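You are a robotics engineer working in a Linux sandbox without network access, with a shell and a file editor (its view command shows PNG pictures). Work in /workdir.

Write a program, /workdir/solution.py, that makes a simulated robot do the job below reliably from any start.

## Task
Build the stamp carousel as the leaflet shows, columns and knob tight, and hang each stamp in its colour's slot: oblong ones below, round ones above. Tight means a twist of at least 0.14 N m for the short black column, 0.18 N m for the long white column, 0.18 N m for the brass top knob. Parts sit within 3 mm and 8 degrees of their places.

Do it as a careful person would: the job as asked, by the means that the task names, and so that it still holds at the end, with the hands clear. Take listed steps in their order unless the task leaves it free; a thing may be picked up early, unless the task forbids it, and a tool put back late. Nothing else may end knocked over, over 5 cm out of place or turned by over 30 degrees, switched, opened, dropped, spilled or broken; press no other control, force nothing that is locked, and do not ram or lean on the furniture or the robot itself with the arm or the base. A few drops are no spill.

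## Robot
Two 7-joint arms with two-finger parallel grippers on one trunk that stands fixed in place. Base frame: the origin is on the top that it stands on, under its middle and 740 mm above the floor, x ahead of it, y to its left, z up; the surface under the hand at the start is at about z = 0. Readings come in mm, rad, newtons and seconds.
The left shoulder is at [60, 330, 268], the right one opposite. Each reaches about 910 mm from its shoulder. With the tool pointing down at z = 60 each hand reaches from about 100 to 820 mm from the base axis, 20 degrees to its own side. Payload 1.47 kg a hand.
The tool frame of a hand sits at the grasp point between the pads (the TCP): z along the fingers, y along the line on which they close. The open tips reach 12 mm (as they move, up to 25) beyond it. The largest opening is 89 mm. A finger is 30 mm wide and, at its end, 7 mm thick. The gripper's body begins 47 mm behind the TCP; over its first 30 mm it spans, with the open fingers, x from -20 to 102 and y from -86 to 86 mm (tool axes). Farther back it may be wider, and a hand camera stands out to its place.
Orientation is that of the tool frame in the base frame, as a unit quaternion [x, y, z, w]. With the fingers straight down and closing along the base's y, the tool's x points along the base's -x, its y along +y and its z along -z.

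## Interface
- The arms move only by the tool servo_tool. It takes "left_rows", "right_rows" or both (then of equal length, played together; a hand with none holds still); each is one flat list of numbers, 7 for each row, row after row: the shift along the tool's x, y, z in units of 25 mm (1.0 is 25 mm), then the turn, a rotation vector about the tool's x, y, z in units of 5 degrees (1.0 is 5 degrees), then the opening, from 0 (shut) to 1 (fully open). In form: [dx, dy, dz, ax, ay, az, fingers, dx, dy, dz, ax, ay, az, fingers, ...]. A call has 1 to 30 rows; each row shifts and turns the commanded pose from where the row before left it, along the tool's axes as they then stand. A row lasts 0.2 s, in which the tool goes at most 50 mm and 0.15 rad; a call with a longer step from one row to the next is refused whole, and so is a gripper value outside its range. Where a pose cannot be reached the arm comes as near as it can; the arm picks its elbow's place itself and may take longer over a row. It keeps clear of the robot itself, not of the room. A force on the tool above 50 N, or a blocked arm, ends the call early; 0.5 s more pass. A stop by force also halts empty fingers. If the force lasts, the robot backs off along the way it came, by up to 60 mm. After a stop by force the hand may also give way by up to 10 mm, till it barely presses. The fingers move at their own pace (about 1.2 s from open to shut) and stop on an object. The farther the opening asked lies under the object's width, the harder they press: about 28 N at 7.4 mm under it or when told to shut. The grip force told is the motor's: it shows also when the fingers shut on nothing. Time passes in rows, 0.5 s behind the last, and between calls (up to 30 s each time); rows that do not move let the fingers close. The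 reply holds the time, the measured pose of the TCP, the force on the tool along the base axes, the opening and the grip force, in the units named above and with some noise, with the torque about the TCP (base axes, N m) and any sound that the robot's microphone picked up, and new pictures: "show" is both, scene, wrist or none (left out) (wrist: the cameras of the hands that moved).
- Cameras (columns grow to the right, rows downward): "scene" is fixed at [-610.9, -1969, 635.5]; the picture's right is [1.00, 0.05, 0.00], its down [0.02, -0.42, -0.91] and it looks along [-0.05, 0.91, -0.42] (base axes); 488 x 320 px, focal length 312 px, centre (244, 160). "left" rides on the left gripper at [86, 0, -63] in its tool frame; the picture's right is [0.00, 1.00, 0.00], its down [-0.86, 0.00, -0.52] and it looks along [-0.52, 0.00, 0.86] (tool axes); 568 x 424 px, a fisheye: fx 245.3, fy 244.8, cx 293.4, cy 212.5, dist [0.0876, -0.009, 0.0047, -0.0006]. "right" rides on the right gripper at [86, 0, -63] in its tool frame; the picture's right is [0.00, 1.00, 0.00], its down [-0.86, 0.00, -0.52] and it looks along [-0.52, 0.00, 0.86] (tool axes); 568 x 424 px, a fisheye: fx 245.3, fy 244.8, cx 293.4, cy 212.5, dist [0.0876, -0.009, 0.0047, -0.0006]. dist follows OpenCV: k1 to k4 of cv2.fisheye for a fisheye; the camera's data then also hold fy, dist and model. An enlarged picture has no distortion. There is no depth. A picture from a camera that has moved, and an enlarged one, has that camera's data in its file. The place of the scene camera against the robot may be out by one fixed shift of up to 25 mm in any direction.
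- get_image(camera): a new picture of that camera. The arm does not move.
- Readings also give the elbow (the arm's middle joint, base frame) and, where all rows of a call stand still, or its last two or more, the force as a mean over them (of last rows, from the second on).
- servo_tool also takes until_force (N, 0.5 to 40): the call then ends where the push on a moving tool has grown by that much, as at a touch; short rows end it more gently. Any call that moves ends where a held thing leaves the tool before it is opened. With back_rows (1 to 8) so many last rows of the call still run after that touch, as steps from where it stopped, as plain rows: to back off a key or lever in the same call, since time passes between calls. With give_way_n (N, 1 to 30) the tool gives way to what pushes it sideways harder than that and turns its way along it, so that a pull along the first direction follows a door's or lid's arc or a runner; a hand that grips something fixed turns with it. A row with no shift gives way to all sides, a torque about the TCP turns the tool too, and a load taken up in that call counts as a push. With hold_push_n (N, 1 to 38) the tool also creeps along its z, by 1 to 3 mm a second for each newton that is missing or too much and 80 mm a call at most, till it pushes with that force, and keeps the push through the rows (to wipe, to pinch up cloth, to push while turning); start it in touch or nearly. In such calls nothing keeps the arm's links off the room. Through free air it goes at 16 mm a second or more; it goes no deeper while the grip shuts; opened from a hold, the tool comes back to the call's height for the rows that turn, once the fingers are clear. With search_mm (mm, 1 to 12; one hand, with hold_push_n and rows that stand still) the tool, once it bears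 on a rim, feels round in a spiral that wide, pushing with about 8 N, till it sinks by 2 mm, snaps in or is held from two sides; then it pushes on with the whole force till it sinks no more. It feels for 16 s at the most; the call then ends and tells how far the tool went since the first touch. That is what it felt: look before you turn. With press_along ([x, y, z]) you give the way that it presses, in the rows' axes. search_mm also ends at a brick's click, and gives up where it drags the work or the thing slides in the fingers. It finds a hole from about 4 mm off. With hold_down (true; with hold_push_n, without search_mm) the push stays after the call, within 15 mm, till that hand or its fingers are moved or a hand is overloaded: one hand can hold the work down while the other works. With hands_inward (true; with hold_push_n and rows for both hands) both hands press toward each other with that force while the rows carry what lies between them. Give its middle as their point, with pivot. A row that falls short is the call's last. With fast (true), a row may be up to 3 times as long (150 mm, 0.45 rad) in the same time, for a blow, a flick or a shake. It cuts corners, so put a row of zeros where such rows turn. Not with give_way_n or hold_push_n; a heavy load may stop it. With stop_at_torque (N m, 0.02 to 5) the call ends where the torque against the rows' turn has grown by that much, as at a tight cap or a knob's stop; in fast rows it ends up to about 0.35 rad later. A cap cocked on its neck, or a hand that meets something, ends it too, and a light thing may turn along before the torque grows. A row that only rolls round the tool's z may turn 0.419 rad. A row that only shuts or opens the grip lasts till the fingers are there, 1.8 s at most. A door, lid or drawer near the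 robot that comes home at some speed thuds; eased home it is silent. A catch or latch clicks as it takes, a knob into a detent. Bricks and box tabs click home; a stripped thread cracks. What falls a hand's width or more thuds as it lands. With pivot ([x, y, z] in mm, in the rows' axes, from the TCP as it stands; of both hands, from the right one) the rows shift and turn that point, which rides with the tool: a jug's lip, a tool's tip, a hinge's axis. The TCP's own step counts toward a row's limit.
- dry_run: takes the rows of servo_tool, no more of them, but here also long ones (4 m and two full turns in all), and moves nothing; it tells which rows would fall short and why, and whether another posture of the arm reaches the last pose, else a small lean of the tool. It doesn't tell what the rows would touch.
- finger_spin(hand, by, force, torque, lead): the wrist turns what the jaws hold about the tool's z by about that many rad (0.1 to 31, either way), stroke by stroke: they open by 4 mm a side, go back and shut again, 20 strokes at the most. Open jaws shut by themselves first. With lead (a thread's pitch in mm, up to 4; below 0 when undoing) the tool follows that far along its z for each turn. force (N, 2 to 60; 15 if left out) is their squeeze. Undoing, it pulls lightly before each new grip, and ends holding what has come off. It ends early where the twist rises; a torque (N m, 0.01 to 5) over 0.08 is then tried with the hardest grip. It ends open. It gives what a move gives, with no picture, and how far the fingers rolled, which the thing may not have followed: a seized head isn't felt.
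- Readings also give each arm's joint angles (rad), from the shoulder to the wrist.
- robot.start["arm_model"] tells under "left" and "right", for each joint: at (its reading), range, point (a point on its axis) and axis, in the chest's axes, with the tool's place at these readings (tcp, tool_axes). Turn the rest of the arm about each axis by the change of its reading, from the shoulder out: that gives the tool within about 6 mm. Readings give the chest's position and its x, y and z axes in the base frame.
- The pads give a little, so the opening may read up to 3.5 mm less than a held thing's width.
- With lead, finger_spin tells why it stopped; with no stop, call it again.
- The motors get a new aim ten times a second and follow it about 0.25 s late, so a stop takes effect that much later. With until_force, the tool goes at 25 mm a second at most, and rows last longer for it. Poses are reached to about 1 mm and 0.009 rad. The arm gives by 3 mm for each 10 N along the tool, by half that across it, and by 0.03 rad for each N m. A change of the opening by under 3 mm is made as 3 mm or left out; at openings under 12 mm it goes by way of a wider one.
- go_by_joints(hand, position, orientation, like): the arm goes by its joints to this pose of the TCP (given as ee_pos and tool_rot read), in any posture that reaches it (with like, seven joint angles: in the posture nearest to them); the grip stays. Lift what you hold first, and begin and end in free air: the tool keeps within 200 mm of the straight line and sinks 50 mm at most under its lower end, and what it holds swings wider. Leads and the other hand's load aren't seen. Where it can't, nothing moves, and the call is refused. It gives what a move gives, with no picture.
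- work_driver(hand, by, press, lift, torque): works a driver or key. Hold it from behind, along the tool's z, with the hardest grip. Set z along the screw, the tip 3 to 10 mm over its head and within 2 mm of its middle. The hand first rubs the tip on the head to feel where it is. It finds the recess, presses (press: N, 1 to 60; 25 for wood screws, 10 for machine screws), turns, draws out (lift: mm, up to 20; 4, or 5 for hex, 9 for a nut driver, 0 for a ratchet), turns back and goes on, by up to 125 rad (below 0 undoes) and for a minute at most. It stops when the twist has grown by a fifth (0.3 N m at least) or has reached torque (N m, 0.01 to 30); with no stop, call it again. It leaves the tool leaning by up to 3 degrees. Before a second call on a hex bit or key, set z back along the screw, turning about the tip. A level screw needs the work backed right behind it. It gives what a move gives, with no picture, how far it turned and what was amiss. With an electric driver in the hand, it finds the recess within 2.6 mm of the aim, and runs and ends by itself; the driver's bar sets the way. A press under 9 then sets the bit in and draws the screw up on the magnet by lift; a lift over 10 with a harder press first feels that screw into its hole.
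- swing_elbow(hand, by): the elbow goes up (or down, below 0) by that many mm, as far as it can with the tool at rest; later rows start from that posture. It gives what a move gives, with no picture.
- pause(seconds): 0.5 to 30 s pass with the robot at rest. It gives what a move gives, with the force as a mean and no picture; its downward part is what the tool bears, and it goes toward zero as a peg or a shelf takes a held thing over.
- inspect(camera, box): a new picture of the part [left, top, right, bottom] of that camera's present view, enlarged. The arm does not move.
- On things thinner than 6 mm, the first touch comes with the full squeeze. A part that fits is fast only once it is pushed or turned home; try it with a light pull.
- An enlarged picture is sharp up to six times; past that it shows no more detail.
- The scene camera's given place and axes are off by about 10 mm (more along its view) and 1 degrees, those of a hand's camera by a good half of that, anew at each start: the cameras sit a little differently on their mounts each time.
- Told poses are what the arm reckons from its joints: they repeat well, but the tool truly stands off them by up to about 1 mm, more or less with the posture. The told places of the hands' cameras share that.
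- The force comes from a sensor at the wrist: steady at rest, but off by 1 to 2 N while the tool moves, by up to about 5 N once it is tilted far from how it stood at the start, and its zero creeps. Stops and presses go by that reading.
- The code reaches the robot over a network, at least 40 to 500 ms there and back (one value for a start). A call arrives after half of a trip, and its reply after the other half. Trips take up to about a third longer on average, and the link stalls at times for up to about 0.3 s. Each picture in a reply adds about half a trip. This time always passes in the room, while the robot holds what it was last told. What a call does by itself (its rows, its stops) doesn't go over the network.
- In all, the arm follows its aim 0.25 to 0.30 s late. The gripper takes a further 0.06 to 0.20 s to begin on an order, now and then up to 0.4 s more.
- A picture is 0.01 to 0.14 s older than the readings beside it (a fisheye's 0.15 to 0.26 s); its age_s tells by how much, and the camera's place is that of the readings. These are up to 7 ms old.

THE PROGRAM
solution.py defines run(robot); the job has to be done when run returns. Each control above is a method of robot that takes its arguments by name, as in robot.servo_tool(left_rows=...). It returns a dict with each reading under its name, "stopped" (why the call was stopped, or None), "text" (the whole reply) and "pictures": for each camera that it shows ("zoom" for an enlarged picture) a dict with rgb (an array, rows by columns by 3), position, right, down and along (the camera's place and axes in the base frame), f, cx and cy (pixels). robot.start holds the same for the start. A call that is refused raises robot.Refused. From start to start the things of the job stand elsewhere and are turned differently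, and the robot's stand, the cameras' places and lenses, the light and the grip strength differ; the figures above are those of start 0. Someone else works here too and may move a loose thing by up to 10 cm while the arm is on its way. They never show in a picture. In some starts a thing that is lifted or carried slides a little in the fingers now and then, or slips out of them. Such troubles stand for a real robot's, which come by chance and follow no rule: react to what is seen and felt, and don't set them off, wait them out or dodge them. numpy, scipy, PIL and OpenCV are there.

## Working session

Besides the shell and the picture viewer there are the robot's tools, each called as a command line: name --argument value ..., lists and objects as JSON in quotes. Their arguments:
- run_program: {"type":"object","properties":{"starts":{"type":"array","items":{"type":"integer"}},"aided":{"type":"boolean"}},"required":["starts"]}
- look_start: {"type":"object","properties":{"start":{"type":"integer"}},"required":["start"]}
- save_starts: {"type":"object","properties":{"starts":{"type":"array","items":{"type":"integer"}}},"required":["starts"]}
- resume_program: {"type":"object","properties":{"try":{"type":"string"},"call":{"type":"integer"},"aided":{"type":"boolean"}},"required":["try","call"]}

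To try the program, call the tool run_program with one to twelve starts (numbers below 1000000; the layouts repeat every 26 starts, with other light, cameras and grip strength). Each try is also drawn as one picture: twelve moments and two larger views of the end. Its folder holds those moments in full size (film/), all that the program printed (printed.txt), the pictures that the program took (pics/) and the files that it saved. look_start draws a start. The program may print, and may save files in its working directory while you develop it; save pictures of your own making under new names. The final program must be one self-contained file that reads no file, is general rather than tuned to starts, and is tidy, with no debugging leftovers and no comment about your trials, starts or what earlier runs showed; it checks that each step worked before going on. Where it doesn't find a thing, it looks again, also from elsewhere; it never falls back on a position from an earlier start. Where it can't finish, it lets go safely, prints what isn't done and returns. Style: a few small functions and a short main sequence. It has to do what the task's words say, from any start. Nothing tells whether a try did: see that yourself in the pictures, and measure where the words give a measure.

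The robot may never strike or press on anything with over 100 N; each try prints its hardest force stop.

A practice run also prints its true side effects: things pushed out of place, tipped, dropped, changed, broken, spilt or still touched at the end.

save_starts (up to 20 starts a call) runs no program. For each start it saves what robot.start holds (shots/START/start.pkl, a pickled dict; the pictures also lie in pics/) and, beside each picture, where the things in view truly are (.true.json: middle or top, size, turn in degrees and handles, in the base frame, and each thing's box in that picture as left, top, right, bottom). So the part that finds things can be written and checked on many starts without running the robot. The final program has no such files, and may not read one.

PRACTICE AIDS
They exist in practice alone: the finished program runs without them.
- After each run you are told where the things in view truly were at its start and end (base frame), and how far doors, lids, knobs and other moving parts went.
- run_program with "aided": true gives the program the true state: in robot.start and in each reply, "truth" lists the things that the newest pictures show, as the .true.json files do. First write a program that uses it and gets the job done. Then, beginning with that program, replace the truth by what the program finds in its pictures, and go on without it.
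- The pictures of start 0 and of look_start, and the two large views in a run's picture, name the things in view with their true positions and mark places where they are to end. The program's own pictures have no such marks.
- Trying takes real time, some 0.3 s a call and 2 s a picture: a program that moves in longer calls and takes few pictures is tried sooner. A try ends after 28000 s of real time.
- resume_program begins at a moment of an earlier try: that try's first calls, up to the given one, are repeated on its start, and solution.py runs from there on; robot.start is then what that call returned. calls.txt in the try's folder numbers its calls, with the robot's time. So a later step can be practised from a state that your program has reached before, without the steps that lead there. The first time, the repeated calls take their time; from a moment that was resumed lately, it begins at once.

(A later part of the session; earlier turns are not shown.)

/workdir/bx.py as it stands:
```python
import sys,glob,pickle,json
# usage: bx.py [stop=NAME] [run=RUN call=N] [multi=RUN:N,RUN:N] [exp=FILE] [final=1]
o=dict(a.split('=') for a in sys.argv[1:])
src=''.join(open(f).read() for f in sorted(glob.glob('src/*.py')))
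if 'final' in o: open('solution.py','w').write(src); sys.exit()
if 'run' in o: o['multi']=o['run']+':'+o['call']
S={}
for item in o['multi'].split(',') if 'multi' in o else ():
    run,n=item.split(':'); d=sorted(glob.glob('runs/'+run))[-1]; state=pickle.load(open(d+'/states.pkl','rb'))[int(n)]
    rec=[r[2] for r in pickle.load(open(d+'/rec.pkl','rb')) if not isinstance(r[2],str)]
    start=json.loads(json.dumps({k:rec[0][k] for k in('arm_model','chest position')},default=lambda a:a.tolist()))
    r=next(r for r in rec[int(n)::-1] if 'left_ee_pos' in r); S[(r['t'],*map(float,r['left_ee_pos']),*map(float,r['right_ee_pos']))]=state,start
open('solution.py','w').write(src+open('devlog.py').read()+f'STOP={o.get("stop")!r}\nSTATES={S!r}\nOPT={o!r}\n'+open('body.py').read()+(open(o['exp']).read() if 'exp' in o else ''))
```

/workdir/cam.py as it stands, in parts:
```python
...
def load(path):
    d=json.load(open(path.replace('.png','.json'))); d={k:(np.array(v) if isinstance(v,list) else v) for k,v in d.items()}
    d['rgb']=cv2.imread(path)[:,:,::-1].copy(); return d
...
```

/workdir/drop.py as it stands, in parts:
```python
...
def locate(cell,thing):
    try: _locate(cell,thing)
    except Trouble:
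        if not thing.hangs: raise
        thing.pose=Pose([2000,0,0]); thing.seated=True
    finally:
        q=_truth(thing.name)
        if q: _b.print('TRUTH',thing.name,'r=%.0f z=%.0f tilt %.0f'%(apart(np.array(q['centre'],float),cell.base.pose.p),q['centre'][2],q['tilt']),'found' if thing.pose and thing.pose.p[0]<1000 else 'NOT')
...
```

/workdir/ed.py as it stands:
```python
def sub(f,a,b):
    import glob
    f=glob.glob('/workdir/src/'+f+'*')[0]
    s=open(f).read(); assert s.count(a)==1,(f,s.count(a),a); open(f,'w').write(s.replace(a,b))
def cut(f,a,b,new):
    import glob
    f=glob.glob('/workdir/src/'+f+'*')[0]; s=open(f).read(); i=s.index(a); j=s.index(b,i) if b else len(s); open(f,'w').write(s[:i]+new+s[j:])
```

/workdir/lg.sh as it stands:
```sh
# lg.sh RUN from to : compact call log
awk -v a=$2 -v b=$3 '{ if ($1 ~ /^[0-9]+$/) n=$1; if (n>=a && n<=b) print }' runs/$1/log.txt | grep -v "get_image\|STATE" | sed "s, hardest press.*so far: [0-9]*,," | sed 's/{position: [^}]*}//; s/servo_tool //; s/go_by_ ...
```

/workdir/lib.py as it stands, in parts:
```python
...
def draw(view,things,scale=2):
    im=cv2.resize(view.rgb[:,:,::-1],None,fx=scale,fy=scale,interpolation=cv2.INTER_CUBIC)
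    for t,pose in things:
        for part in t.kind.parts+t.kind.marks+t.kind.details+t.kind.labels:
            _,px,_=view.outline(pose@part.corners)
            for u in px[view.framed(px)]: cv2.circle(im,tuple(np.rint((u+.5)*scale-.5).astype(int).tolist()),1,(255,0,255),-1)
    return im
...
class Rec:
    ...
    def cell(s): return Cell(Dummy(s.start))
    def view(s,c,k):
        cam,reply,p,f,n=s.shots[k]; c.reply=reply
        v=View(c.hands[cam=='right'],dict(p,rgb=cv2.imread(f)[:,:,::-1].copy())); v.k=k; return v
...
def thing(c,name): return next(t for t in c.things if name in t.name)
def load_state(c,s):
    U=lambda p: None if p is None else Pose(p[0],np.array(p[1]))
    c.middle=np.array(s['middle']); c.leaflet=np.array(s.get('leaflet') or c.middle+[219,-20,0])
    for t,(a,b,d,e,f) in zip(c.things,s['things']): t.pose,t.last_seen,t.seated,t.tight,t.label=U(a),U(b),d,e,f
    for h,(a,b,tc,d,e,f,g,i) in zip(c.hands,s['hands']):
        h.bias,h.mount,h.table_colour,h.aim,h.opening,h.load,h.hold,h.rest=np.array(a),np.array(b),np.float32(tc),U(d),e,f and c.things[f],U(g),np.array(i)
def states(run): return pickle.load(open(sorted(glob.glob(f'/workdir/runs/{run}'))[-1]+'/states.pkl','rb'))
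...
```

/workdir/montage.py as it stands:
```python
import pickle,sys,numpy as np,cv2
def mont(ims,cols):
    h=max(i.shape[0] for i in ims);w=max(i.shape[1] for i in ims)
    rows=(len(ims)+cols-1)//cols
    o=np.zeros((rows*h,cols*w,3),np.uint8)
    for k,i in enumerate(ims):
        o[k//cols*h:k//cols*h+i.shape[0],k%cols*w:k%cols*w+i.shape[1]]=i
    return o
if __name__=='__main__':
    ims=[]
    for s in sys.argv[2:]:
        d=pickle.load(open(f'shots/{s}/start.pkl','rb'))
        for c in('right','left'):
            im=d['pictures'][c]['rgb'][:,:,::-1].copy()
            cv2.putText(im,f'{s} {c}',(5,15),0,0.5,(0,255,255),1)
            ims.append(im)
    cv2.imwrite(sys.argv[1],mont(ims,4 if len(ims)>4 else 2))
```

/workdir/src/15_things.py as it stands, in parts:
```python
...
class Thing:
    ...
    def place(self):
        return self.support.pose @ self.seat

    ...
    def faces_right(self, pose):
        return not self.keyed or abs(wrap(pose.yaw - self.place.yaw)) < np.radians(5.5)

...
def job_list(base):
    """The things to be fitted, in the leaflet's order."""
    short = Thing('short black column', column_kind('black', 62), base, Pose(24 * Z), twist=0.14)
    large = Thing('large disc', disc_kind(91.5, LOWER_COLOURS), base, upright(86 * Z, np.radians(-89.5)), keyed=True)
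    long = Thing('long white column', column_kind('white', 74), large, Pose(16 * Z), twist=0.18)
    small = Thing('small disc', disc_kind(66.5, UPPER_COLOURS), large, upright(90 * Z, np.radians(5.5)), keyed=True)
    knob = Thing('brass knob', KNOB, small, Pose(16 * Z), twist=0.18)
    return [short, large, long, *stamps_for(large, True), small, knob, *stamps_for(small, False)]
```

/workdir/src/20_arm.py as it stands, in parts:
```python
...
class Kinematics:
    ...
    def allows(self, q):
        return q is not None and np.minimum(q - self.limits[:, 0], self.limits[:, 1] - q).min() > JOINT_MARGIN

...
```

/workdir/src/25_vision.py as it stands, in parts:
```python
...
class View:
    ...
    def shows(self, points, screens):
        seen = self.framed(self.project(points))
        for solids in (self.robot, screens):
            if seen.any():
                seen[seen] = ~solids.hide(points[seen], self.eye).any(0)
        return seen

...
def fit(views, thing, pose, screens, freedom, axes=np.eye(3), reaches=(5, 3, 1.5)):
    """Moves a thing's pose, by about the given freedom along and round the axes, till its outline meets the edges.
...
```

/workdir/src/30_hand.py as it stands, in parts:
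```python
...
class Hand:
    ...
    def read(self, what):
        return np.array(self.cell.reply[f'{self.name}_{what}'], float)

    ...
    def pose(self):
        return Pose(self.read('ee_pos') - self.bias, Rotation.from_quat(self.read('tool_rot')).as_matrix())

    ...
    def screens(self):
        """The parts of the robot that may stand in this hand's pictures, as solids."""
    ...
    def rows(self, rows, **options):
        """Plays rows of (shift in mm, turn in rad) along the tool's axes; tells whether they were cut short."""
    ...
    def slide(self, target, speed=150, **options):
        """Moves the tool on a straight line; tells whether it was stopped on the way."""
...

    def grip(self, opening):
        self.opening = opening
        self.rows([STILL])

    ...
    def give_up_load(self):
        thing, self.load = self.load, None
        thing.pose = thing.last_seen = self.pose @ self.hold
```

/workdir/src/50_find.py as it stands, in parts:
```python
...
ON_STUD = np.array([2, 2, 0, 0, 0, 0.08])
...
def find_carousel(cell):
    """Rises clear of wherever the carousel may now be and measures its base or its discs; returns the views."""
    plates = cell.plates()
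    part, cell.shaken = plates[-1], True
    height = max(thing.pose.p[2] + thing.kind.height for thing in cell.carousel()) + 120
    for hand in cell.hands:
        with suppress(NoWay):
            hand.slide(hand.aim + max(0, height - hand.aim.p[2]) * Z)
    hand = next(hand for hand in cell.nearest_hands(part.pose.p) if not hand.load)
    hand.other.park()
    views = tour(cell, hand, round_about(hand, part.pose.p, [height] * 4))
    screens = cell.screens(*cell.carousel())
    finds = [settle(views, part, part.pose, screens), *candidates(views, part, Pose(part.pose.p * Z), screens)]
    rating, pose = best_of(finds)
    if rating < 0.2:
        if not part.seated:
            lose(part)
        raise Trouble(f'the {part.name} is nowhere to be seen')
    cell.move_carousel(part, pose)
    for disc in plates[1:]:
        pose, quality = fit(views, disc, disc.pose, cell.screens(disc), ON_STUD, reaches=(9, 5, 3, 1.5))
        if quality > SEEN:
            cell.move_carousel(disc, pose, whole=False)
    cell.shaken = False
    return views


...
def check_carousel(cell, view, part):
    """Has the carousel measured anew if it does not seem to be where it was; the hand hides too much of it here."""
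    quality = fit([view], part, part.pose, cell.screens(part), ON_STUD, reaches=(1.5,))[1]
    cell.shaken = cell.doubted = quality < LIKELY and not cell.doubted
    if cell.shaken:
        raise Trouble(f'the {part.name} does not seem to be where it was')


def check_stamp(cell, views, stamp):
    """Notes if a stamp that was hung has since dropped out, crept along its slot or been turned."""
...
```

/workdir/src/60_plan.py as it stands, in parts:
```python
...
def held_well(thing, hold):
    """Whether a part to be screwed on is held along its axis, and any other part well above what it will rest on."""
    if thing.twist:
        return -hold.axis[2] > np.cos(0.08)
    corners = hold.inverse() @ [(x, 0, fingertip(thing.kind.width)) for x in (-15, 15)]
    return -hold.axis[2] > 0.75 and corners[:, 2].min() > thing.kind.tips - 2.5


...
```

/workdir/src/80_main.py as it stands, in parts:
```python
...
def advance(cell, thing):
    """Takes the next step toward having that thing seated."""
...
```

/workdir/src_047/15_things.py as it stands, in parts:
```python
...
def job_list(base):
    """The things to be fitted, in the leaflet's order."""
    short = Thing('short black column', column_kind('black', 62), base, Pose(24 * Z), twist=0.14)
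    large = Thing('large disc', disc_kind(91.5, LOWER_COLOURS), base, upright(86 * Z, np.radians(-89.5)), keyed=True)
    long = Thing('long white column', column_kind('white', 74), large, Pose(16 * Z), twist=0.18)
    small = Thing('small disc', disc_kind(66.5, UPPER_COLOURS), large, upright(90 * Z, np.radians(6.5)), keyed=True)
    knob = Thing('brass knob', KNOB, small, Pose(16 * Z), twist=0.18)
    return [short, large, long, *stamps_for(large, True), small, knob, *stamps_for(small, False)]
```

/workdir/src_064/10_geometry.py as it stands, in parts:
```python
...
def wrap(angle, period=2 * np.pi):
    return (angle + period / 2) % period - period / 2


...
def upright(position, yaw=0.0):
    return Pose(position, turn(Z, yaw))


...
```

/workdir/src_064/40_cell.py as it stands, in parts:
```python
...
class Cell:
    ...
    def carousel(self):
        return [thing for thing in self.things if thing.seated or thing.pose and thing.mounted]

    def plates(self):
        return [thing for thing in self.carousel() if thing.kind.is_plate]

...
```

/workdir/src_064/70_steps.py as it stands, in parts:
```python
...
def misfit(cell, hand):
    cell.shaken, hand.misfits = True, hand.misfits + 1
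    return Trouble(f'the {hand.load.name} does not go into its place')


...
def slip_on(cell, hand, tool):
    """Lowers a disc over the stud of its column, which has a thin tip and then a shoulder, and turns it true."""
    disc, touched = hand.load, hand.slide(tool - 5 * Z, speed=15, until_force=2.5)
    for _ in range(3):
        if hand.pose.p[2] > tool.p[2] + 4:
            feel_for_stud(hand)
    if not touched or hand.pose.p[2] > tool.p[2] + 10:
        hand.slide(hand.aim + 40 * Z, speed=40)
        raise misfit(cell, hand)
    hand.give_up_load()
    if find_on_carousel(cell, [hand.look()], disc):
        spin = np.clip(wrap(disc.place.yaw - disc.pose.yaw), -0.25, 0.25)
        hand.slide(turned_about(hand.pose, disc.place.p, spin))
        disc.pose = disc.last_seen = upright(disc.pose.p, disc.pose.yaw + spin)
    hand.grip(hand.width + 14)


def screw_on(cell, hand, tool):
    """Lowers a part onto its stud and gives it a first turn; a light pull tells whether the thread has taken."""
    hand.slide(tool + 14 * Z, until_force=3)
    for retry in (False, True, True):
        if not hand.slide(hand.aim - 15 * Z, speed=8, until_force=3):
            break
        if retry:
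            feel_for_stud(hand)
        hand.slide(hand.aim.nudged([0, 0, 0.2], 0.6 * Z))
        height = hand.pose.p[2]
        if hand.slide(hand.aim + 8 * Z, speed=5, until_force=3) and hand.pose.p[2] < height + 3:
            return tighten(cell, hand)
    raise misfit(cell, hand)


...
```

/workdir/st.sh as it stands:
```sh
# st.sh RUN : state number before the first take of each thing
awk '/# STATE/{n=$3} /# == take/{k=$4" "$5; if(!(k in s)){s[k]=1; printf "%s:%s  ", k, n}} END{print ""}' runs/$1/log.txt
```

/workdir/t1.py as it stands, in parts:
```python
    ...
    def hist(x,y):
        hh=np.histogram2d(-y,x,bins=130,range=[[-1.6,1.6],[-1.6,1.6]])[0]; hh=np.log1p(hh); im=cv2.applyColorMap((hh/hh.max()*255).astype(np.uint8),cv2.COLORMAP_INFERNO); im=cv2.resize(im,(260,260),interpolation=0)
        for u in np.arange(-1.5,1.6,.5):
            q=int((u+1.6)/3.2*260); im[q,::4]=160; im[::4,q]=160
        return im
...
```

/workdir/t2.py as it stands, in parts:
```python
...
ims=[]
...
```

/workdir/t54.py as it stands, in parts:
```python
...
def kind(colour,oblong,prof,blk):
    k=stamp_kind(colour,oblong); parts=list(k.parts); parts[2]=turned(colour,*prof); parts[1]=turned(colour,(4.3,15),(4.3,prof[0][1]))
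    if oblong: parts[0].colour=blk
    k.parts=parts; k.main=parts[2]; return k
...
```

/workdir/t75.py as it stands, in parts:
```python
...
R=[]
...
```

```bash
cd /workdir; sed -n 1,200p lib.py | head -70; python3 - <<'E'
import pickle,numpy as np
from scipy.spatial.transform import Rotation as R
rec=[r for r in pickle.load(open('runs/065_start322/rec.pkl','rb')) if not isinstance(r[2],str)]
for n in range(514,526):
    a,k,r=rec[n]
    if 'left_tool_rot' in r:
        m=R.from_quat(r['left_tool_rot']).as_matrix(); print(n,a,r['left_ee_pos'],m[:,2].round(3),round(np.degrees(np.arctan2(m[1,0],m[0,0])),1),np.round(r['left_joint angles'],2).tolist())
print(rec[516][2]['text'][-600:])
E
```

```text
import glob,pickle,json,time,os
exec(''.join(open(f).read() for f in sorted(glob.glob('/workdir/src/*.py'))))
np.set_printoptions(precision=1, suppress=True, linewidth=200)
from montage import mont
class Dummy:
    class Refused(Exception): pass
    def __init__(s,start): s.start=start
def shot(n): return Cell(Dummy(pickle.load(open(f'/workdir/shots/{n}/start.pkl','rb'))))
def draw(view,things,scale=2):
    im=cv2.resize(view.rgb[:,:,::-1],None,fx=scale,fy=scale,interpolation=cv2.INTER_CUBIC)
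    for t,pose in things:
        for part in t.kind.parts+t.kind.marks+t.kind.details+t.kind.labels:
            _,px,_=view.outline(pose@part.corners)
            for u in px[view.framed(px)]: cv2.circle(im,tuple(np.rint((u+.5)*scale-.5).astype(int).tolist()),1,(255,0,255),-1)
    return im
PAL=dict(table=(150,140,110),steel=None,wood=(140,80,30),red=(255,0,0),orange=(255,140,0),yellow=(255,255,0),green=(0,170,0),teal=(0,220,220),blue=(0,0,255),purple=(170,0,220),grey=(120,150,190),white=(255,255,255),black=(0,0,0))
def labelmap(view):
    im=np.full(view.rgb.shape,90,np.uint8)
    for k,c in PAL.items():
        if c: im[view.bits&BITS[k]>0]=c[::-1]
    im[(view.bits&BITS['white']>0)&(view.bits&BITS['grey']>0)]=(240,210,190)
    return im
def explain(h,q):
    tool,near,far=h.arm.body(q); end=placed(tool,h.end_balls()); every=np.vstack([near[-4:],far,end]); g=h.cell.solids().gap(every)
    it=h.cell.fixed(); k=int(np.argmin([Solids([i]).gap(every).min() for i in it]))
    return dict(q=q.round(2).tolist(),p=tool.p.round().tolist(),solid=round(g.min()),which=(k,int(g.argmin())),self1=round(ball_gap(end,near)),self2=round(ball_gap(far[-5:],near)+30),rival=round(ball_gap(every,h.other.berth())))
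_route=Hand.route
def route_dbg(s,goal,m):
    r=_route(s,goal,m)
    if not r and m<18: os.environ.get('V') and print('ROUTE FAIL',s.name,explain(s,s.q),explain(s,goal),sep='\n  ')
    return r
Hand.route=route_dbg
class Rec:
    def __init__(s,run):
        s.dir=sorted(glob.glob(f'/workdir/runs/{run}'))[-1]; s.rec=pickle.load(open(s.dir+'/rec.pkl','rb'))
        s.files=sorted([f for f in glob.glob(s.dir+'/pics/*.png') if '/000_' not in f],key=lambda f:int(os.path.basename(f).split('_')[0]))
        s.files=s.files[len(s.files)-sum(len(r['pictures']) for _,_,r in s.rec[1:] if not isinstance(r,str)):]
        s.start=s.rec[0][2]; s.shots=[]; reply=s.start; k=0; n=0
        for name,args,r in s.rec[1:]:
            if isinstance(r,str): continue
            n+=1
            if 'left_ee_pos' in r: reply=r
            for cam,p in r['pictures'].items():
                s.shots.append((cam,reply,p,s.files[k],n)); k+=1
        s.last=reply
    def cell(s): return Cell(Dummy(s.start))
    def view(s,c,k):
        cam,reply,p,f,n=s.shots[k]; c.reply=reply
        v=View(c.hands[cam=='right'],dict(p,rgb=cv2.imread(f)[:,:,::-1].copy())); v.k=k; return v
def truth(n):
    out={}
    for h in('left','right'):
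        for t in json.load(open(f'/workdir/shots/{n%26}/pics/000_{h}.true.json'))['things']: out[t['name'].replace('slotted ','')]=t
    return out
def report(c,n,finds=None):
    T=truth(n); o=[]
    for t in c.things[1:]:
        s=f'{t.name:20s}'
        if t.pose is None: s+=' LOST'
        else:
            s+=f' {t.pose.p.round()} ax{t.pose.axis.round(1)}'
            if t.name in T:
                tr=T[t.name]; s+=f" err{(t.pose.p[:2]-tr['centre'][:2])}"
                if 'oblong' in t.name: s+=' dyaw %.0f lab %.1f'%(np.degrees(wrap(t.pose.yaw-np.radians(tr['yaw']-90))),t.label)
                if 'disc' in t.name: s+=' dyaw %.1f'%np.degrees(wrap(t.pose.yaw-np.radians(tr['yaw'])))
        if finds: s+=' | '+' '.join('%.2f%s'%(r,'*' if p is t.pose else '' if p.axis[2]>.9 else 'L') for r,th,p in sorted(finds,key=lambda f:-f[0]) if th is t)
        o.append(s)
    return '\n'.join(o)
def crop(view,things,centre,half=60,scale=5,labels=False):
    u,v=np.rint(view.project(np.array(centre,float))).astype(int); k=int(half)
514 servo_tool [316.1, 112.7, 254.9] [ 0.003 -0.002 -1.   ] -61.7 [0.68, -0.48, 0.02, 2.42, 0.01, 1.2, -0.38]
515 servo_tool [316.6, 113.0, 218.2] [ 0.003 -0.002 -1.   ] -61.7 [0.68, -0.45, 0.02, 2.5, 0.01, 1.09, -0.38]
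516 servo_tool [317.9, 114.5, 205.1] [-0.    -0.004 -1.   ] -63.1 [0.67, -0.43, 0.02, 2.53, 0.02, 1.05, -0.42]
517 pause [318.0, 114.5, 205.1] [-0.    -0.004 -1.   ] -63.1 [0.67, -0.43, 0.02, 2.53, 0.02, 1.05, -0.42]
519 servo_tool [318.1, 114.5, 205.1] [-0.002 -0.003 -1.   ] -64.4 [0.68, -0.43, 0.02, 2.53, 0.01, 1.04, -0.44]
520 servo_tool [317.7, 113.9, 204.8] [-0.002 -0.003 -1.   ] -64.4 [0.68, -0.43, 0.02, 2.53, 0.01, 1.04, -0.44]
521 pause [317.7, 113.8, 204.9] [-0.002 -0.003 -1.   ] -64.4 [0.68, -0.43, 0.02, 2.53, 0.01, 1.04, -0.44]
523 servo_tool [319.5, 118.9, 240.0] [-0.     0.007 -1.   ] -64.5 [0.67, -0.47, 0.02, 2.45, 0.0, 1.16, -0.44]
524 servo_tool [319.6, 118.8, 239.8] [-0.     0.007 -1.   ] -64.5 [0.67, -0.47, 0.02, 2.45, 0.0, 1.16, -0.44]
525 go_by_joints [164.4, 199.4, 390.3] [ 0.005 -0.003 -1.   ] -148.3 [0.91, -1.0, -0.0, 2.3, -0.0, 1.84, -1.68]
.1, 555.9]
right_ee_pos: [261.6, -369.9, 379.5]
right_tool_rot: [0.995, -0.1, 0.001, -0.001]
right_contact_force: [0.1, 0.4, -0.2]
right_mean force: [0.13, 0.3, -0.09]
right_ft_torque: [-0.06, 0.03, -0.01]
right_grip_width: 30.8
right_gripper_force: 0.1
right_joint angles: [-0.209, -0.895, 0.005, 2.297, 0.005, 1.738, -0.003]
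right_elbow: [-130.9, -288.9, 492.0]
left joints allow a turn about the tool's z of: [3.665, -4.363]
the left tool went since the first touch: [0.8, 1.8, -0.9]
chest position: [-0.0, -0.1, 267.9]
chest axes: [[1.0, 0.0, 0.0001], [0.0, 1.0, 0.0001], [-0.0001, -0.0001, 1.0]]
```

```bash
cd /workdir; python3 - <<'E'
import pickle,numpy as np
rec=[r for r in pickle.load(open('runs/065_start322/rec.pkl','rb')) if not isinstance(r[2],str)]
for n in (519,520,523):
    print(n,np.round(rec[n][1]['left_rows'],3).tolist(),[l for l in rec[n][2]['text'].split('\n') if not l.startswith(('right_','left_','chest'))],rec[n][2]['stopped'])
E
grep -n "^52[0-9] " runs/065_start322/calls.txt | cut -c1-200; grep -n "^52[0-9] \|^53[0-9] \|^54[0-9] \|^55[0-7] " runs/065_start322/log.txt | grep -v "servo\|pause" | cut -c1-200
```

```text
519 [0.003, -0.005, 0.0, -0.001, -0.001, 0.299, 0.0] ['t: 1110.9', "left joints allow a turn about the tool's z of: [3.665, -4.363]"] None
520 [0.0, 0.0, 0.0, 0.0, 0.0, 0.0, 0.509] ['t: 1113.0', "left joints allow a turn about the tool's z of: [3.665, -4.363]"] None
523 [-0.0, -0.0, -0.79, 0.0, 0.0, 0.0, 0.509, -0.0, -0.0, -0.79, 0.0, 0.0, 0.0, 0.509] ['t: 1115.5', "left joints allow a turn about the tool's z of: [3.84, -4.363]"] None
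520:520 1113.0 s servo_tool
521:521 1114.2 s pause
522:522 1114.3 s get_image
523:523 1115.5 s servo_tool
524:524 1120.4 s servo_tool
525:525 1122.8 s go_by_joints
526:526 1125.1 s go_by_joints
527:527 1126.3 s pause
528:528 1126.4 s get_image
529:529 1127.5 s servo_tool
608:522  get_image L  pic102
614:525 1122.8 go_by_joints L {position: [164.3,198.9,390.0]} p[164.4,199.4,390.3] F[-0.1,0.1,-0.4] T[-0.01,-0.02,-0.01] w44.9 dq0.01 j[0.91,-1.0,-0.0,2.3,-0.0,1.84,-1.68]
615:526 1125.1 go_by_joints L {position: [138.7,150.4,99.7]} p[138.8,151.0,98.9] F[0.0,-0.2,-0.3] T[0.02,0.01,0.02] w44.9 dq0.01 j[1.02,-0.34,-0.01,2.77,0.14,1.17,-2.94]
616:528  get_image L  pic103
620:532  get_image L  pic104
626:535 1140.4 go_by_joints L {position: [165.4,-33.8,124.8]} p[165.1,-33.3,124.9] F[-0.3,0.2,-1.7] T[-0.01,-0.04,0.0] w31.6 dq0.09 j[1.28,-0.33,0.03,2.93,0.09,0.08,-0.07]
627:537  get_image L  pic105
635:542 1154.3 go_by_joints L {position: [360.2,181.3,396.3]} p[360.0,181.8,396.5] F[0.0,-0.1,-0.1] T[0.03,-0.01,-0.02] w46.0 dq0.00 j[0.25,-0.66,0.09,2.21,0.16,1.37,-0.1]
636:543 1156.1 go_by_joints L {position: [228.1,445.0,379.1]} p[227.9,445.2,378.3] F[0.0,0.2,0.0] T[-0.03,0.02,-0.01] w46.0 dq0.02 j[-0.58,-0.9,-0.01,2.3,-0.01,1.74,0.01]
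638:545 1160.0 go_by_joints R {position: [168.5,-38.0,109.6]} p[168.6,-38.2,109.4] F[-0.1,0.1,-0.1] T[-0.01,-0.01,-0.01] w49.6 dq0.03 j[1.19,-0.35,0.02,2.76,0.01,0.72,-0.01]
639:547  get_image R  pic106
643:551  get_image R  pic107
649:554 1172.0 go_by_joints R {position: [226.3,24.7,254.2]} p[226.8,24.1,254.3] F[-0.1,0.2,-1.5] T[-0.03,0.0,-0.01] w31.6 dq0.01 j[1.1,-0.28,0.02,2.26,0.01,1.16,-0.02]
650:555 1173.6 go_by_joints R {position: [318.8,112.6,277.6]} p[318.6,112.8,277.4] F[-0.2,0.1,-1.5] T[-0.02,-0.02,-0.01] w31.6 dq0.00 j[1.04,0.12,0.0,1.76,-0.0,1.26,0.0]
651:557  get_image R  pic108
```

```bash
cd /workdir; sed -n 70,120p lib.py; cat > t103.py <<'E'
from lib import *
run='065_start322'; r=Rec(run); S=states(run); c=r.cell(); load_state(c,S[523]); t=thing(c,'small disc'); ims=[]
for k,s in enumerate(r.shots):
    if 515<s[4]<560:
        v=r.view(c,k); sc=c.screens(t)
        f=[fit([v],t,upright(t.pose.p,t.pose.yaw+d),sc,ON_STUD) for d in (0,-.1,-.2)]; p,q=max(f,key=lambda f:f[1])
        print(s[4],s[0],round(q,2),round(np.degrees(p.yaw),1),v.shows(t.pose@t.kind.main.probes,sc).mean().round(2)); ims.append(draw(v,[(t,t.pose)],1))
while len(ims)%3: ims.append(ims[0]*0)
cv2.imwrite('v/a.png',np.vstack([np.hstack(ims[k:k+3]) for k in range(0,len(ims),3)]))
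E
python3 t103.py
```

```text
    u,v=np.rint(view.project(np.array(centre,float))).astype(int); k=int(half)
    im=draw(view,things,scale); pad=k*scale
    im=cv2.copyMakeBorder(im,pad,pad,pad,pad,0); u=int(np.clip(u,0,567)); v=int(np.clip(v,0,423))
    out=im[v*scale:(v+2*k)*scale,u*scale:(u+2*k)*scale]
    if labels:
        lm=cv2.copyMakeBorder(cv2.resize(labelmap(view),None,fx=scale,fy=scale,interpolation=0),pad,pad,pad,pad,0)
        out=np.hstack([out,lm[v*scale:(v+2*k)*scale,u*scale:(u+2*k)*scale]])
    return out
def prepare(run,mid=None):
    r=Rec(run); c=r.cell()
    if mid is None:
        for k in range(5):
            q,p=base_in(c,r.view(c,k))
            if q>.4: break
        mid=p.p[:2]
    c.middle=np.array([*mid,0.]); c.base.pose=Pose(c.middle)
    vs=[r.view(c,k) for k in range(len(r.shots))]
    ps=[calibrate(c,h,[v for v in vs if v.hand is h]) for h in c.hands]
    c.base.pose=ps[0]; c.hands[1].bias=ps[1].p-ps[0].p
    return r,c,vs
def thing(c,name): return next(t for t in c.things if name in t.name)
def load_state(c,s):
    U=lambda p: None if p is None else Pose(p[0],np.array(p[1]))
    c.middle=np.array(s['middle']); c.leaflet=np.array(s.get('leaflet') or c.middle+[219,-20,0])
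    for t,(a,b,d,e,f) in zip(c.things,s['things']): t.pose,t.last_seen,t.seated,t.tight,t.label=U(a),U(b),d,e,f
    for h,(a,b,tc,d,e,f,g,i) in zip(c.hands,s['hands']):
        h.bias,h.mount,h.table_colour,h.aim,h.opening,h.load,h.hold,h.rest=np.array(a),np.array(b),np.float32(tc),U(d),e,f and c.things[f],U(g),np.array(i)
def states(run): return pickle.load(open(sorted(glob.glob(f'/workdir/runs/{run}'))[-1]+'/states.pkl','rb'))
def surveyed(run):
    r=Rec(run); c=r.cell(); S=states(run); n=min(k for k in S if isinstance(k,int)); load_state(c,S[n]); poses=[t.pose for t in c.things]
    for t in c.things[1:]: t.pose=None
    vs=[r.view(c,k) for k in range(len(r.shots)) if r.shots[k][4]<=n]
    for t,p in zip(c.things,poses): t.pose=p
    return r,c,vs
def fits(run):
    "yields (caller, thing, before, after, q, view) for the close fits of a run"
    r=Rec(run); c=r.cell()
    for k,v in states(run).items():
        if not isinstance(k,int):
            load_state(c,v[7]); yield k[0],v[1],thing(c,v[2]),Pose(v[3][0],np.array(v[3][1])),Pose(v[4][0],np.array(v[4][1])),v[5],(lambda k=v[6]-1:r.view(c,k)),c
518 left 0.57 -82.7 0.71
522 left 0.6 -83.5 0.71
528 left 0.0 -83.5 0.0
532 left 0.0 -83.5 0.0
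537 left 0.0 -83.5 0.0
547 right 0.0 -83.5 0.0
551 right 0.0 -83.5 0.0
557 right 0.61 -95.5 1.0
```

```bash
cd /workdir; cat > t104.py <<'E'
import pickle,numpy as np,glob,sys
from scipy.spatial.transform import Rotation as R
np.set_printoptions(precision=1,suppress=True,linewidth=200); tot=0
for d in sorted(glob.glob('runs/065*')+glob.glob('runs/054*')):
    rec=[r for r in pickle.load(open(d+'/rec.pkl','rb')) if not isinstance(r[2],str)]; last=rec[0][2]; hist=[]
    for n,(a,k,r) in enumerate(rec):
        if a=='servo_tool' and not r['stopped'] and 'hold_push_n' not in k:
            h='left' if 'left_rows' in k else 'right'; rows=np.reshape(k[h+'_rows'],(-1,7)); m=R.from_quat(last[h+'_tool_rot']).as_matrix()
            if np.abs(rows[:,3:6]).max()<.01:
                want=np.array(last[h+'_ee_pos'])+m@rows[:,:3].sum(0)*25; e=np.array(r[h+'_ee_pos'])-want; tot+=1
                if np.linalg.norm(e)>4: print(d[5:],n,h,'err',e,'d',rows[:,:3].sum(0)*25,'at',np.round(want).tolist(),'q',np.round(r[h+'_joint angles'],2).tolist(),'out' if 'out of reach' in r['text'] else '',hist[-4:])
        if 'left_ee_pos' in r: last=r
        hist.append(a[:2]+('H' if 'hold_push_n' in k else ''))
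print(tot)
E
python3 t104.py | cut -c1-230 | tail -40
```

```text
054_start263 614 right err [ 1.5 -5.  -0.3] d [0. 0. 0.] at [441.0, -152.0, 197.0] q [0.43, -0.13, -0.0, 2.27, -0.0, 1.0, 1.2]  ['ge', 'se', 'se', 'go']
054_start279 462 left err [-0.3  1.1 -4.6] d [ -0.    0.  -39.5] at [318.0, 63.0, 245.0] q [0.8, -0.34, 0.01, 2.34, -0.0, 1.15, -0.4]  ['se', 'se', 'pa', 'ge']
065_start317 68 right err [-5.7  5.5  1.5] d [-25.5  25.4   0. ] at [188.0, 132.0, 41.0] q [1.26, 0.34, 0.05, 2.2, -0.02, 0.59, -0.04]  ['go', 'se', 'se', 'se']
065_start317 70 right err [ 5.1 -3.7 -2.7] d [  0.   0. -85.] at [182.0, 136.0, 127.0] q [1.24, 0.17, 0.06, 2.16, -0.02, 0.82, -0.04]  ['se', 'se', 'se', 'se']
065_start317 706 left err [ 3.8 -1.  -4.2] d [  0.   0. -85.] at [174.0, -106.0, 96.0] q [1.29, 0.12, 0.26, 2.48, -1.47, 0.76, 2.38] out ['ge', 'se', 'se', 'se']
065_start322 523 left err [ 1.7  5.  -4.4] d [ -0.   -0.  -39.5] at [318.0, 114.0, 244.0] q [0.67, -0.47, 0.02, 2.45, 0.0, 1.16, -0.44]  ['se', 'se', 'pa', 'ge']
5475
```

```bash
cd /workdir; for d in runs/054* runs/065*; do echo -n "${d#runs/} "; for w in large small; do grep -m1 "check_carousel $w disc" $d/log.txt | sed 's/.* q/q/; s/d\[.*w\[/ /; s/\].*//' | awk '{printf "%s %5s | ",$1,$NF}'; done; grep "fit settle small disc" $d/log.txt | awk '/ 176\. /' | head -2 | sed 's/.*w\[//; s/\].*//' | awk '{printf "%6s",$NF}'; echo -n "   search:"; grep -B3 "find_on_carousel small disc" $d/log.txt | grep search_mm | sed 's/.* F\[/F[/; s/\].*/]/' | tr '\n' ' '; echo; done
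```

```text
054_start262 q0.72   -0. | q0.63  -0.1 |   -8.6   0.3   search:F[4.1,1.0,-0.9] 
054_start263 q0.75   0.1 | q0.65  -0.2 |   -9.1   0.2   search:
054_start265 q0.73    0. |    search:
054_start266 q0.76    0. | q0.66  -0.1 |   -8.6   0.1   search:
054_start271 q0.77   -0. | q0.62  -0.2 |   -6.2   0.1   search:F[-3.1,-0.1,1.6] 
054_start273 q0.75   0.2 |    search:
054_start278 q0.72  -0.1 | q0.60   -0. |   -2.6    1.   search:
054_start279 q0.76   0.2 | q0.64   0.2 |   -9.6  -0.1   search:F[-0.5,1.2,8.2] 
054_start280 q0.74   0.1 | q0.65    0. |   -9.5   0.3   search:
054_start281 q0.77   -0. | q0.62  -0.2 |   -5.9   0.5   search:
054_start283 q0.76   -0. | q0.63  -0.2 |   -7.8  -0.4   search:
054_start284 q0.74  -0.2 | q0.61   0.2 |   -7.9   0.7   search:F[-0.3,0.1,-0.3] 
065_start312 q0.77   -0. | q0.67  -0.2 |   -8.2   0.8   search:F[-0.5,-0.4,-1.6] 
065_start313 q0.77   0.1 | q0.61  -0.2 |  -10.2   0.3   search:
065_start314 q0.67  -0.2 | q0.58  -0.3 |   -8.8   0.6   search:
065_start316 q0.68    0. | q0.58   0.1 |   -4.3   0.2   search:
065_start317 q0.75  -0.2 | q0.64  -0.2 |   -7.2  -0.1   search:F[0.0,-0.3,0.2] 
065_start320 q0.71  -0.1 | q0.60  -0.1 |   -8.5   0.2   search:F[-1.2,0.2,1.8] 
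065_start322 q0.72    0. | q0.25  -0.3 |  -11.9  -8.7   search:F[-5.4,-9.6,6.3] 
065_start323 q0.75    0. | q0.58   0.2 |   -4.6   0.3   search:F[2.3,0.8,-0.8] 
065_start325 q0.74   0.1 | q0.61    0. |   -7.6   0.3   search:
065_start330 q0.74    0. | q0.58    0. |   -6.2   0.1   search:F[0.0,0.0,0.8] 
065_start333 q0.79   0.1 | q0.60    0. |   -7.4    0.   search:
065_start336 q0.70   -0. | q0.60   0.2 |   -8.4   0.1   search:
```

```bash
cd /workdir; W=200 sh lg.sh 065_start325 62 84 | grep -v "get_image" | head -30; echo; W=200 sh lg.sh 065_start336 98 150 | grep -v "get_image\|go_by\|fit settle" | head -50
```

```text
62 92.4 go R  p[321.5,-93.5,59.2] F[0.1,0.0,0.2] w88.9 dq0.09 j[0.65,-0.05,0.09,2.67,0.02,0.52,0.77]
65 96.3 go R  p[321.5,-93.4,170.3] F[0.1,0.1,0.1] w88.9 dq0.03 j[0.7,-0.32,0.03,2.54,0.01,0.92,2.34]
# leaflet [221. -17.   0.]
# search short black column [ 142.5 -220.1   12.7] ax[0.4 0.9 0. ] yaw 0 lab 0.0 0.64* 0.63 0.63 0.41 0.41 0.39 0.38 0.37 0.37 0.36 0.33 0.31 0.28 0.26 0.26 0.24 0.17 0.15 0.15 0.13 0.10 0.08 0.07 0.0
# search large disc [230.4 208.2   0. ] ax[0. 0. 1.] yaw 176 lab 0.0 0.61* 0.58 0.58 0.58 0.57 0.57 0.52 0.11 0.11 0.06 0.03
# search long white column [369.6  91.9  12.7] ax[ 0.2 -1.   0. ] yaw 0 lab 0.0 0.54* 0.52 0.52 0.52 0.52 0.52 0.52 0.52 0.52 0.52 0.52 0.52 0.46 0.44 0.38 0.38 0.27 0.27 0.24 0.22 0.16 0.16 0.16 0.15
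# search red oblong stamp [ 167.3 -450.9    0. ] ax[0. 0. 1.] yaw 32 lab 2.2 0.66* 0.28
# search orange oblong stamp [452.1   0.7   0. ] ax[0. 0. 1.] yaw 41 lab 3.7 0.70*
# search yellow oblong stamp [ 420.3 -239.5    0. ] ax[0. 0. 1.] yaw 27 lab 0.9 0.71* 0.27 0.11
# search green oblong stamp [ 232.5 -611.5    0. ] ax[0. 0. 1.] yaw 124 lab 0.4 0.61* 0.61 0.60 0.60 0.60 0.60 0.60 0.60 0.60 0.35
# search teal oblong stamp [ 272.6 -399.4    0. ] ax[0. 0. 1.] yaw 166 lab 1.0 0.68*
# search blue oblong stamp [ 454.4 -386.4    0. ] ax[0. 0. 1.] yaw -54 lab 3.9 0.71* 0.26
# search purple oblong stamp [ 224.5 -206.1    0. ] ax[0. 0. 1.] yaw 161 lab 2.6 0.76*
# search black oblong stamp [ 556.7 -439.7    0. ] ax[0. 0. 1.] yaw -9 lab 1.8 0.60* 0.60 0.60 0.60 0.60 0.60 0.60 0.60 0.59 0.32 0.25 0.12
# search small disc [585.  270.3   0. ] ax[0. 0. 1.] yaw -14 lab 0.0 0.60* 0.60 0.60 0.60 0.60 0.59 0.59 0.59 0.51 0.18 0.15 0.13
# search brass knob [198.8 -38.8   0. ] ax[0. 0. 1.] yaw 0 lab 0.0 0.82* 0.19 0.17
# search red round stamp [ 487.5 -187.7    0. ] ax[0. 0. 1.] yaw 0 lab 0.0 0.82* 0.49
# search white round stamp [ 328.3 -366.5    0. ] ax[0. 0. 1.] yaw 0 lab 0.0 0.55* 0.55* 0.55 0.55 0.54 0.54 0.54 0.54 0.54 0.54 0.54 0.54 0.54 0.54 0.54 0.54 0.53 0.53 0.17 0.14 0.14 0.13 0.12 0.12 0
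# search green round stamp [ 100.2 -487.9    0. ] ax[0. 0. 1.] yaw 0 lab 0.0 0.78* 0.32 0.21
# search yellow round stamp [ 453.9 -298.6    0. ] ax[0. 0. 1.] yaw 0 lab 0.0 0.70* 0.38
# search blue round stamp [ 245.9 -481.2    0. ] ax[0. 0. 1.] yaw 0 lab 0.0 0.75* 0.42
# search black round stamp [ 248.7 -280.4    0. ] ax[0. 0. 1.] yaw 0 lab 0.0 0.70* 0.70 0.63 0.62 0.62 0.62 0.62 0.62 0.60 0.42 0.07
# == take short black column right at [ 142.5 -220.1   12.7] open 37 hold axis [-0.97, 0.0, -0.26] d -0
68 129.1 R {n:1,o:37} p[321.6,-93.4,169.9] F[-0.1,0.0,0.2] w37.1
69 130.7 go R  p[174.9,-147.0,105.9] F[0.0,0.0,0.4] w37.1 dq0.03 j[0.54,-0.56,0.52,2.84,0.26,1.07,2.81]
# fit check_target short black column q0.85 d[-1.3 -0.5  0. ] w[ 0.  0. -0.] at[ 141.1 -220.6   12.7]
72 132.8 R {n:1,d:[1.0,1.0,0.3],o:37} p[173.3,-147.3,105.8] F[-0.1,0.0,0.3] w37.1
73 136.1 R {uf:3,n:3,d:[0.0,0.0,79.6],o:37} p[167.4,-160.2,52.5] F[-0.5,-0.1,1.7] w37.1 TOUCH3
# !! Trying again:the fingers touched something on their way to the short black column.
# == back_off 

98 172.6 R {n:1,d:[0.0,0.2,0.0],o:0} p[318.7,-87.2,136.9] F[0.0,0.6,-0.4] w26.1
99 174.6 R {uf:3,n:2,d:[-0.1,0.0,36.0],o:0} p[318.4,-88.0,101.5] F[0.6,0.5,-0.3] w26.1
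100 176.5 R {uf:3,n:10,d:[-0.0,-0.0,15.0],o:0} p[318.8,-87.2,94.7] F[0.5,0.2,-0.4] w26.1 TOUCH7
101 178.3 R {n:6,d:[-0.0,-0.0,0.2],o:0,w:[0.0,-0.0,34.0]} p[318.8,-87.3,95.1] F[0.4,-0.1,-0.4] w26.1
102 180.7 R {uf:3,n:9,d:[-0.0,-0.0,-8.0],o:0} p[318.5,-87.7,103.0] F[0.4,0.3,-0.5] w26.1
103 183.1 R {uf:3,n:10,d:[0.0,0.1,15.0],o:0} p[318.1,-87.8,91.9] F[0.3,0.1,-0.1] w26.1 TOUCH9
104 200.3 R {hold_push_n:10,search_mm:5,,n:3,o:0} p[314.4,-90.2,90.8] F[1.9,-8.0,11.6] w26.1 the right tool went since the first touch:[-3.8, -2.5, -0.8]
105 202.1 R {n:6,d:[0.0,0.0,0.2],o:0,w:[-0.0,-0.0,34.0]} p[314.4,-90.2,90.7] F[3.3,-4.7,10.0] w26.1
106 203.3 R {uf:3,n:9,d:[0.1,-0.0,-8.0],o:0} p[314.4,-90.2,90.7] F[3.2,-0.8,-0.3] w26.1 TOUCH3
107 266.9 finger_spin R {by:31,force:15,torque:0.35,lead:1.25} p[314.7,-90.0,87.5] F[0.6,0.0,-0.3] w38.6 j[0.2,-0.17,0.58,2.65,0.15,0.64,2.71] fingers rolled:17.279 strokes:7
108 321.2 finger_spin R {by:31,force:15,torque:0.35,lead:1.25} p[314.4,-89.5,86.4] F[0.3,0.5,-0.6] w38.6 j[0.55,-0.14,0.21,2.66,0.05,0.62,-1.13] fingers rolled:7.191 strokes:6 stopped:the twist at the
109 322.4 R {n:1,o:0} p[314.3,-89.6,86.4] F[0.3,0.5,-0.5] w25.7
110 323.6 R {n:3,o:0,w:[0.0,0.0,2.0]} p[314.3,-89.5,86.4] F[0.4,0.0,0.0] w25.7
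111 324.8 R {n:1,o:39} p[314.3,-89.5,86.3] F[0.0,0.4,-0.3] w38.6
# == check_seat short black column
114 327.2 R {n:3,d:[0.0,0.0,-78.0],o:39} p[313.9,-89.7,164.2] F[0.7,0.1,-0.4] w38.6
# fit find_on_carousel short black column q0.26 d[-1.5 -0.5  0.2] w[-0.8  1.8  0. ] at[315.3 -89.4  24.2]
# !! Trying again:the short black column does not seem to sit right.
# == back_off 
115 328.3 R {n:2,d:[-0.0,0.0,-40.0],o:39} p[313.8,-89.7,205.4] F[0.6,0.6,-0.5] w38.6
# == find_carousel 
116 329.1 L {n:1,o:48} p[262.9,350.3,379.3] F[-0.1,0.1,0.2] w48.0
117 329.9 R {n:1,o:39} p[313.8,-89.7,204.9] F[0.7,0.6,-0.4] w38.6
118 332.1 go R  p[318.0,-87.4,152.8] F[0.3,0.2,-0.2] w38.6 dq0.01 j[0.75,-0.28,0.0,2.56,0.0,0.87,-2.36]
121 335.9 go R  p[318.4,-87.9,152.6] F[0.4,0.2,0.0] w38.6 dq0.01 j[0.74,-0.28,0.01,2.57,0.0,0.86,-0.78]
124 339.7 go R  p[318.3,-87.1,152.6] F[0.5,0.4,-0.2] w38.6 dq0.07 j[0.68,-0.28,0.07,2.57,0.03,0.86,0.76]
127 343.6 go R  p[318.4,-87.4,153.0] F[0.6,0.3,-0.5] w38.6 dq0.03 j[0.72,-0.29,0.03,2.57,0.01,0.86,2.35]
# == locate short black column
130 352.0 go R  p[315.9,-90.5,170.6] F[0.4,0.5,-0.3] w38.6 dq0.03 j[0.78,-0.33,-0.02,2.55,-0.01,0.92,-2.35]
133 355.8 go R  p[316.1,-90.7,170.2] F[0.4,0.4,-0.3] w38.6 dq0.04 j[0.71,-0.33,0.04,2.55,0.02,0.92,-0.8]
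136 359.6 go R  p[315.6,-90.4,169.9] F[0.6,0.3,0.2] w38.6 dq0.05 j[0.7,-0.33,0.05,2.55,0.02,0.92,0.77]
139 363.4 go R  p[316.0,-90.7,169.8] F[0.3,0.1,-0.2] w38.6 dq0.02 j[0.77,-0.33,-0.01,2.55,-0.01,0.92,2.37]
# fit find_on_carousel short black column q0.51 d[-0.   0.  -1.3] w[-0. -0. -0.] at[314.3 -91.1  22.7]
# == take brass knob right at [196.5 -83.    0. ] open 50 hold axis [0.0, 0.0, -1.0] d 46
142 366.6 R {n:1,o:50} p[316.0,-90.7,169.8] F[0.3,0.2,-0.2] w49.5
143 369.8 go R  p[197.9,-81.9,109.8] F[0.4,0.4,-0.2] w49.5 dq0.01 j[1.05,-0.46,0.01,2.85,0.01,0.75,0.26]
# fit check_target brass knob q0.79 d[-0.3  0.4  0. ] w[0. 0. 0.] at[196.2 -82.6   0. ]
146 371.9 R {n:1,d:[0.1,-0.5,0.0],o:50} p[196.7,-81.6,109.5] F[0.5,0.2,-0.3] w49.5
147 375.5 R {uf:3,n:3,d:[0.0,-0.0,74.0],o:50} p[196.4,-81.4,35.6] F[0.5,0.4,0.0] w49.5
# fit check_target brass knob q0.78 d[0.4 0.2 0. ] w[0. 0. 0.] at[196.6 -82.3   0. ]
150 377.9 R {n:1,o:0} p[196.4,-81.4,35.8] F[0.6,0.2,0.0] w32.0
```

```bash
cd /workdir; cat > e.py <<'E'
from ed import sub,cut
sub('30','''    def grip(self, opening):
''','''    def ease(self):
        """Gives way to what the load is pressed against, as the arm would otherwise spring forward later."""
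        for _ in range(3):
            if np.linalg.norm(self.read('contact_force')) > 3:
                self.slide(self.aim + 0.3 * self.read('contact_force'))

    def grip(self, opening):
''')
sub('70','''        raise misfit(cell, hand)
    hand.give_up_load()
    if find_on_carousel''','''        raise misfit(cell, hand)
    hand.ease()
    hand.give_up_load()
    if find_on_carousel''')
sub('70','''        height = hand.pose.p[2]
''','''        if retry:
            hand.ease()
        height = hand.pose.p[2]
''')
sub('70','''    if thing.twist:
        find_carousel(cell)
        cell.wound = thing.support.pose.yaw
''','''    if not thing.hangs:
        find_carousel(cell)
        cell.wound = cell.plates()[-1].pose.yaw
''')
sub('50','''    cell.shaken = False
    return views
''','''    if all(thing.support is not part for thing in cell.carousel()) and not part.faces_right(part.pose):
        part.seated = False
    cell.shaken = False
    return views
''')
sub('80','''    if cell.shaken:
        find_carousel(cell)
''','''    if cell.shaken:
        find_carousel(cell)
    elif not thing.support.seated:
        advance(cell, thing.support)
''')
sub('15','np.radians(5.5)), keyed=True)','np.radians(6.5)), keyed=True)')
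E
PYTHONPATH=. python3 e.py; grep -n "def job_list" -A10 src/15*; grep -n "wound" src/*
```

```text
144:def job_list(base):
145-    """The things to be fitted, in the leaflet's order."""
146-    short = Thing('short black column', column_kind('black', 62), base, Pose(24 * Z), twist=0.14)
147-    large = Thing('large disc', disc_kind(91.5, LOWER_COLOURS), base, upright(86 * Z, np.radians(-89.5)), keyed=True)
148-    long = Thing('long white column', column_kind('white', 74), large, Pose(16 * Z), twist=0.18)
149-    small = Thing('small disc', disc_kind(66.5, UPPER_COLOURS), large, upright(90 * Z, np.radians(6.5)), keyed=True)
150-    knob = Thing('brass knob', KNOB, small, Pose(16 * Z), twist=0.18)
151-    return [short, large, long, *stamps_for(large, True), small, knob, *stamps_for(small, False)]
152-
153-
src/40_cell.py:30:        self.wound = 0.0  # how its uppermost disc was turned when the last thread was tightened
src/70_steps.py:247:        cell.wound = cell.plates()[-1].pose.yaw
src/70_steps.py:259:        elif thing.kind is KNOB and wrap(thing.support.pose.yaw - cell.wound) > np.radians(4):
```

```bash
cd /workdir; cat > e.py <<'E'
from ed import sub,cut
sub('15','''    def faces_right(self, pose):
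        return not self.keyed or abs(wrap(pose.yaw - self.place.yaw)) < np.radians(5.5)
''','''    @property
    def askew(self):
        """Whether it has been turned from its support's slots by more than the task allows."""
        return self.keyed and abs(wrap(self.pose.yaw - self.support.pose.yaw, np.pi / 4)) > np.radians(8)

    def faces_right(self, pose):
        return not self.keyed or abs(wrap(pose.yaw - self.place.yaw)) < np.radians(5.5 if self.hangs else 3)
''')
sub('15','''    """The things to be fitted, in the leaflet's order."""
''','''    """The things to be fitted, in the leaflet's order. The discs are put on ahead by what tightening drags them."""
''')
sub('40','when the last thread was tightened','when the last part had been fitted')
sub('80','if not thing.seated]\n    print','if not thing.seated or thing.askew]\n    print')
E
PYTHONPATH=. python3 e.py; python3 bx.py multi=065_start322:498,065_start336:$(sh st.sh 065_start336 >/dev/null; grep "^# STATE" runs/065_start336/log.txt | awk '$3<98{n=$3} END{print n}') count=2; grep "^# STATE" runs/065_start336/log.txt | head -4
```

```text
# STATE 71
# STATE 84
# STATE 94
# STATE 115
```

resume_program --try "065_start322" --call 498

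```text
start 322: the program ran to its end; ended at 1381 s after 103 calls; force stops 0; side effects: none; picture: runs/066_start322/film.png
truly, at the start (base frame, mm): large slotted disc middle [228.0, 511.0, 8.0], turned -36.0 degrees; red oblong stamp middle [454.0, -18.0, 33.0], turned 173.0 degrees; orange oblong stamp middle [432.0, 57.0, 33.0], turned -33.0 degrees; yellow oblong stamp middle [248.0, -94.0, 33.0], turned 2.0 degrees; green oblong stamp middle [189.0, 109.0, 33.0], turned -17.0 degrees; teal oblong stamp middle [332.0, 235.0, 33.0], turned -4.0 degrees; blue oblong stamp middle [380.0, -288.0, 33.0], turned 145.0 degrees; purple oblong stamp middle [414.0, -154.0, 33.0], turned -163.0 degrees; black oblong stamp middle [310.0, -90.0, 33.0], turned 118.0 degrees; small slotted disc middle [579.0, 540.0, 8.0], turned -1.0 degrees; red round stamp middle [442.0, -216.0, 33.0], turned 55.0 degrees; white round stamp middle [483.0, -343.0, 33.0], turned 157.0 degrees; green round stamp middle [374.0, -212.0, 33.0], turned -128.0 degrees; yellow round stamp middle [331.0, -365.0, 33.0], turned -133.0 degrees; blue round stamp middle [399.0, -87.0, 33.0], turned 118.0 degrees; black round stamp middle [459.0, -88.0, 33.0], turned -165.0 degrees
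truly, at the end (base frame, mm): large slotted disc middle [318.0, 111.0, 94.0], turned -90.0 degrees; red oblong stamp middle [318.0, 37.0, 79.0], turned 0.0 degrees; orange oblong stamp middle [371.0, 58.0, 79.0], turned 47.0 degrees; yellow oblong stamp middle [391.0, 111.0, 79.0], turned 90.0 degrees; green oblong stamp middle [370.0, 164.0, 79.0], turned 135.0 degrees; teal oblong stamp middle [318.0, 185.0, 79.0], turned -180.0 degrees; blue oblong stamp middle [266.0, 164.0, 79.0], turned -135.0 degrees; purple oblong stamp middle [244.0, 112.0, 79.0], turned -90.0 degrees; black oblong stamp middle [265.0, 60.0, 79.0], turned -45.0 degrees; small slotted disc middle [318.0, 112.0, 184.0], turned -92.0 degrees; red round stamp middle [442.0, -216.0, 33.0], turned 55.0 degrees; white round stamp middle [483.0, -343.0, 33.0], turned 157.0 degrees; green round stamp middle [374.0, -212.0, 33.0], turned -128.0 degrees; yellow round stamp middle [331.0, -365.0, 33.0], turned -133.0 degrees; blue round stamp middle [399.0, -87.0, 33.0], turned 118.0 degrees; black round stamp middle [459.0, -88.0, 33.0], turned -165.0 degrees
STOP after brass knob True
```

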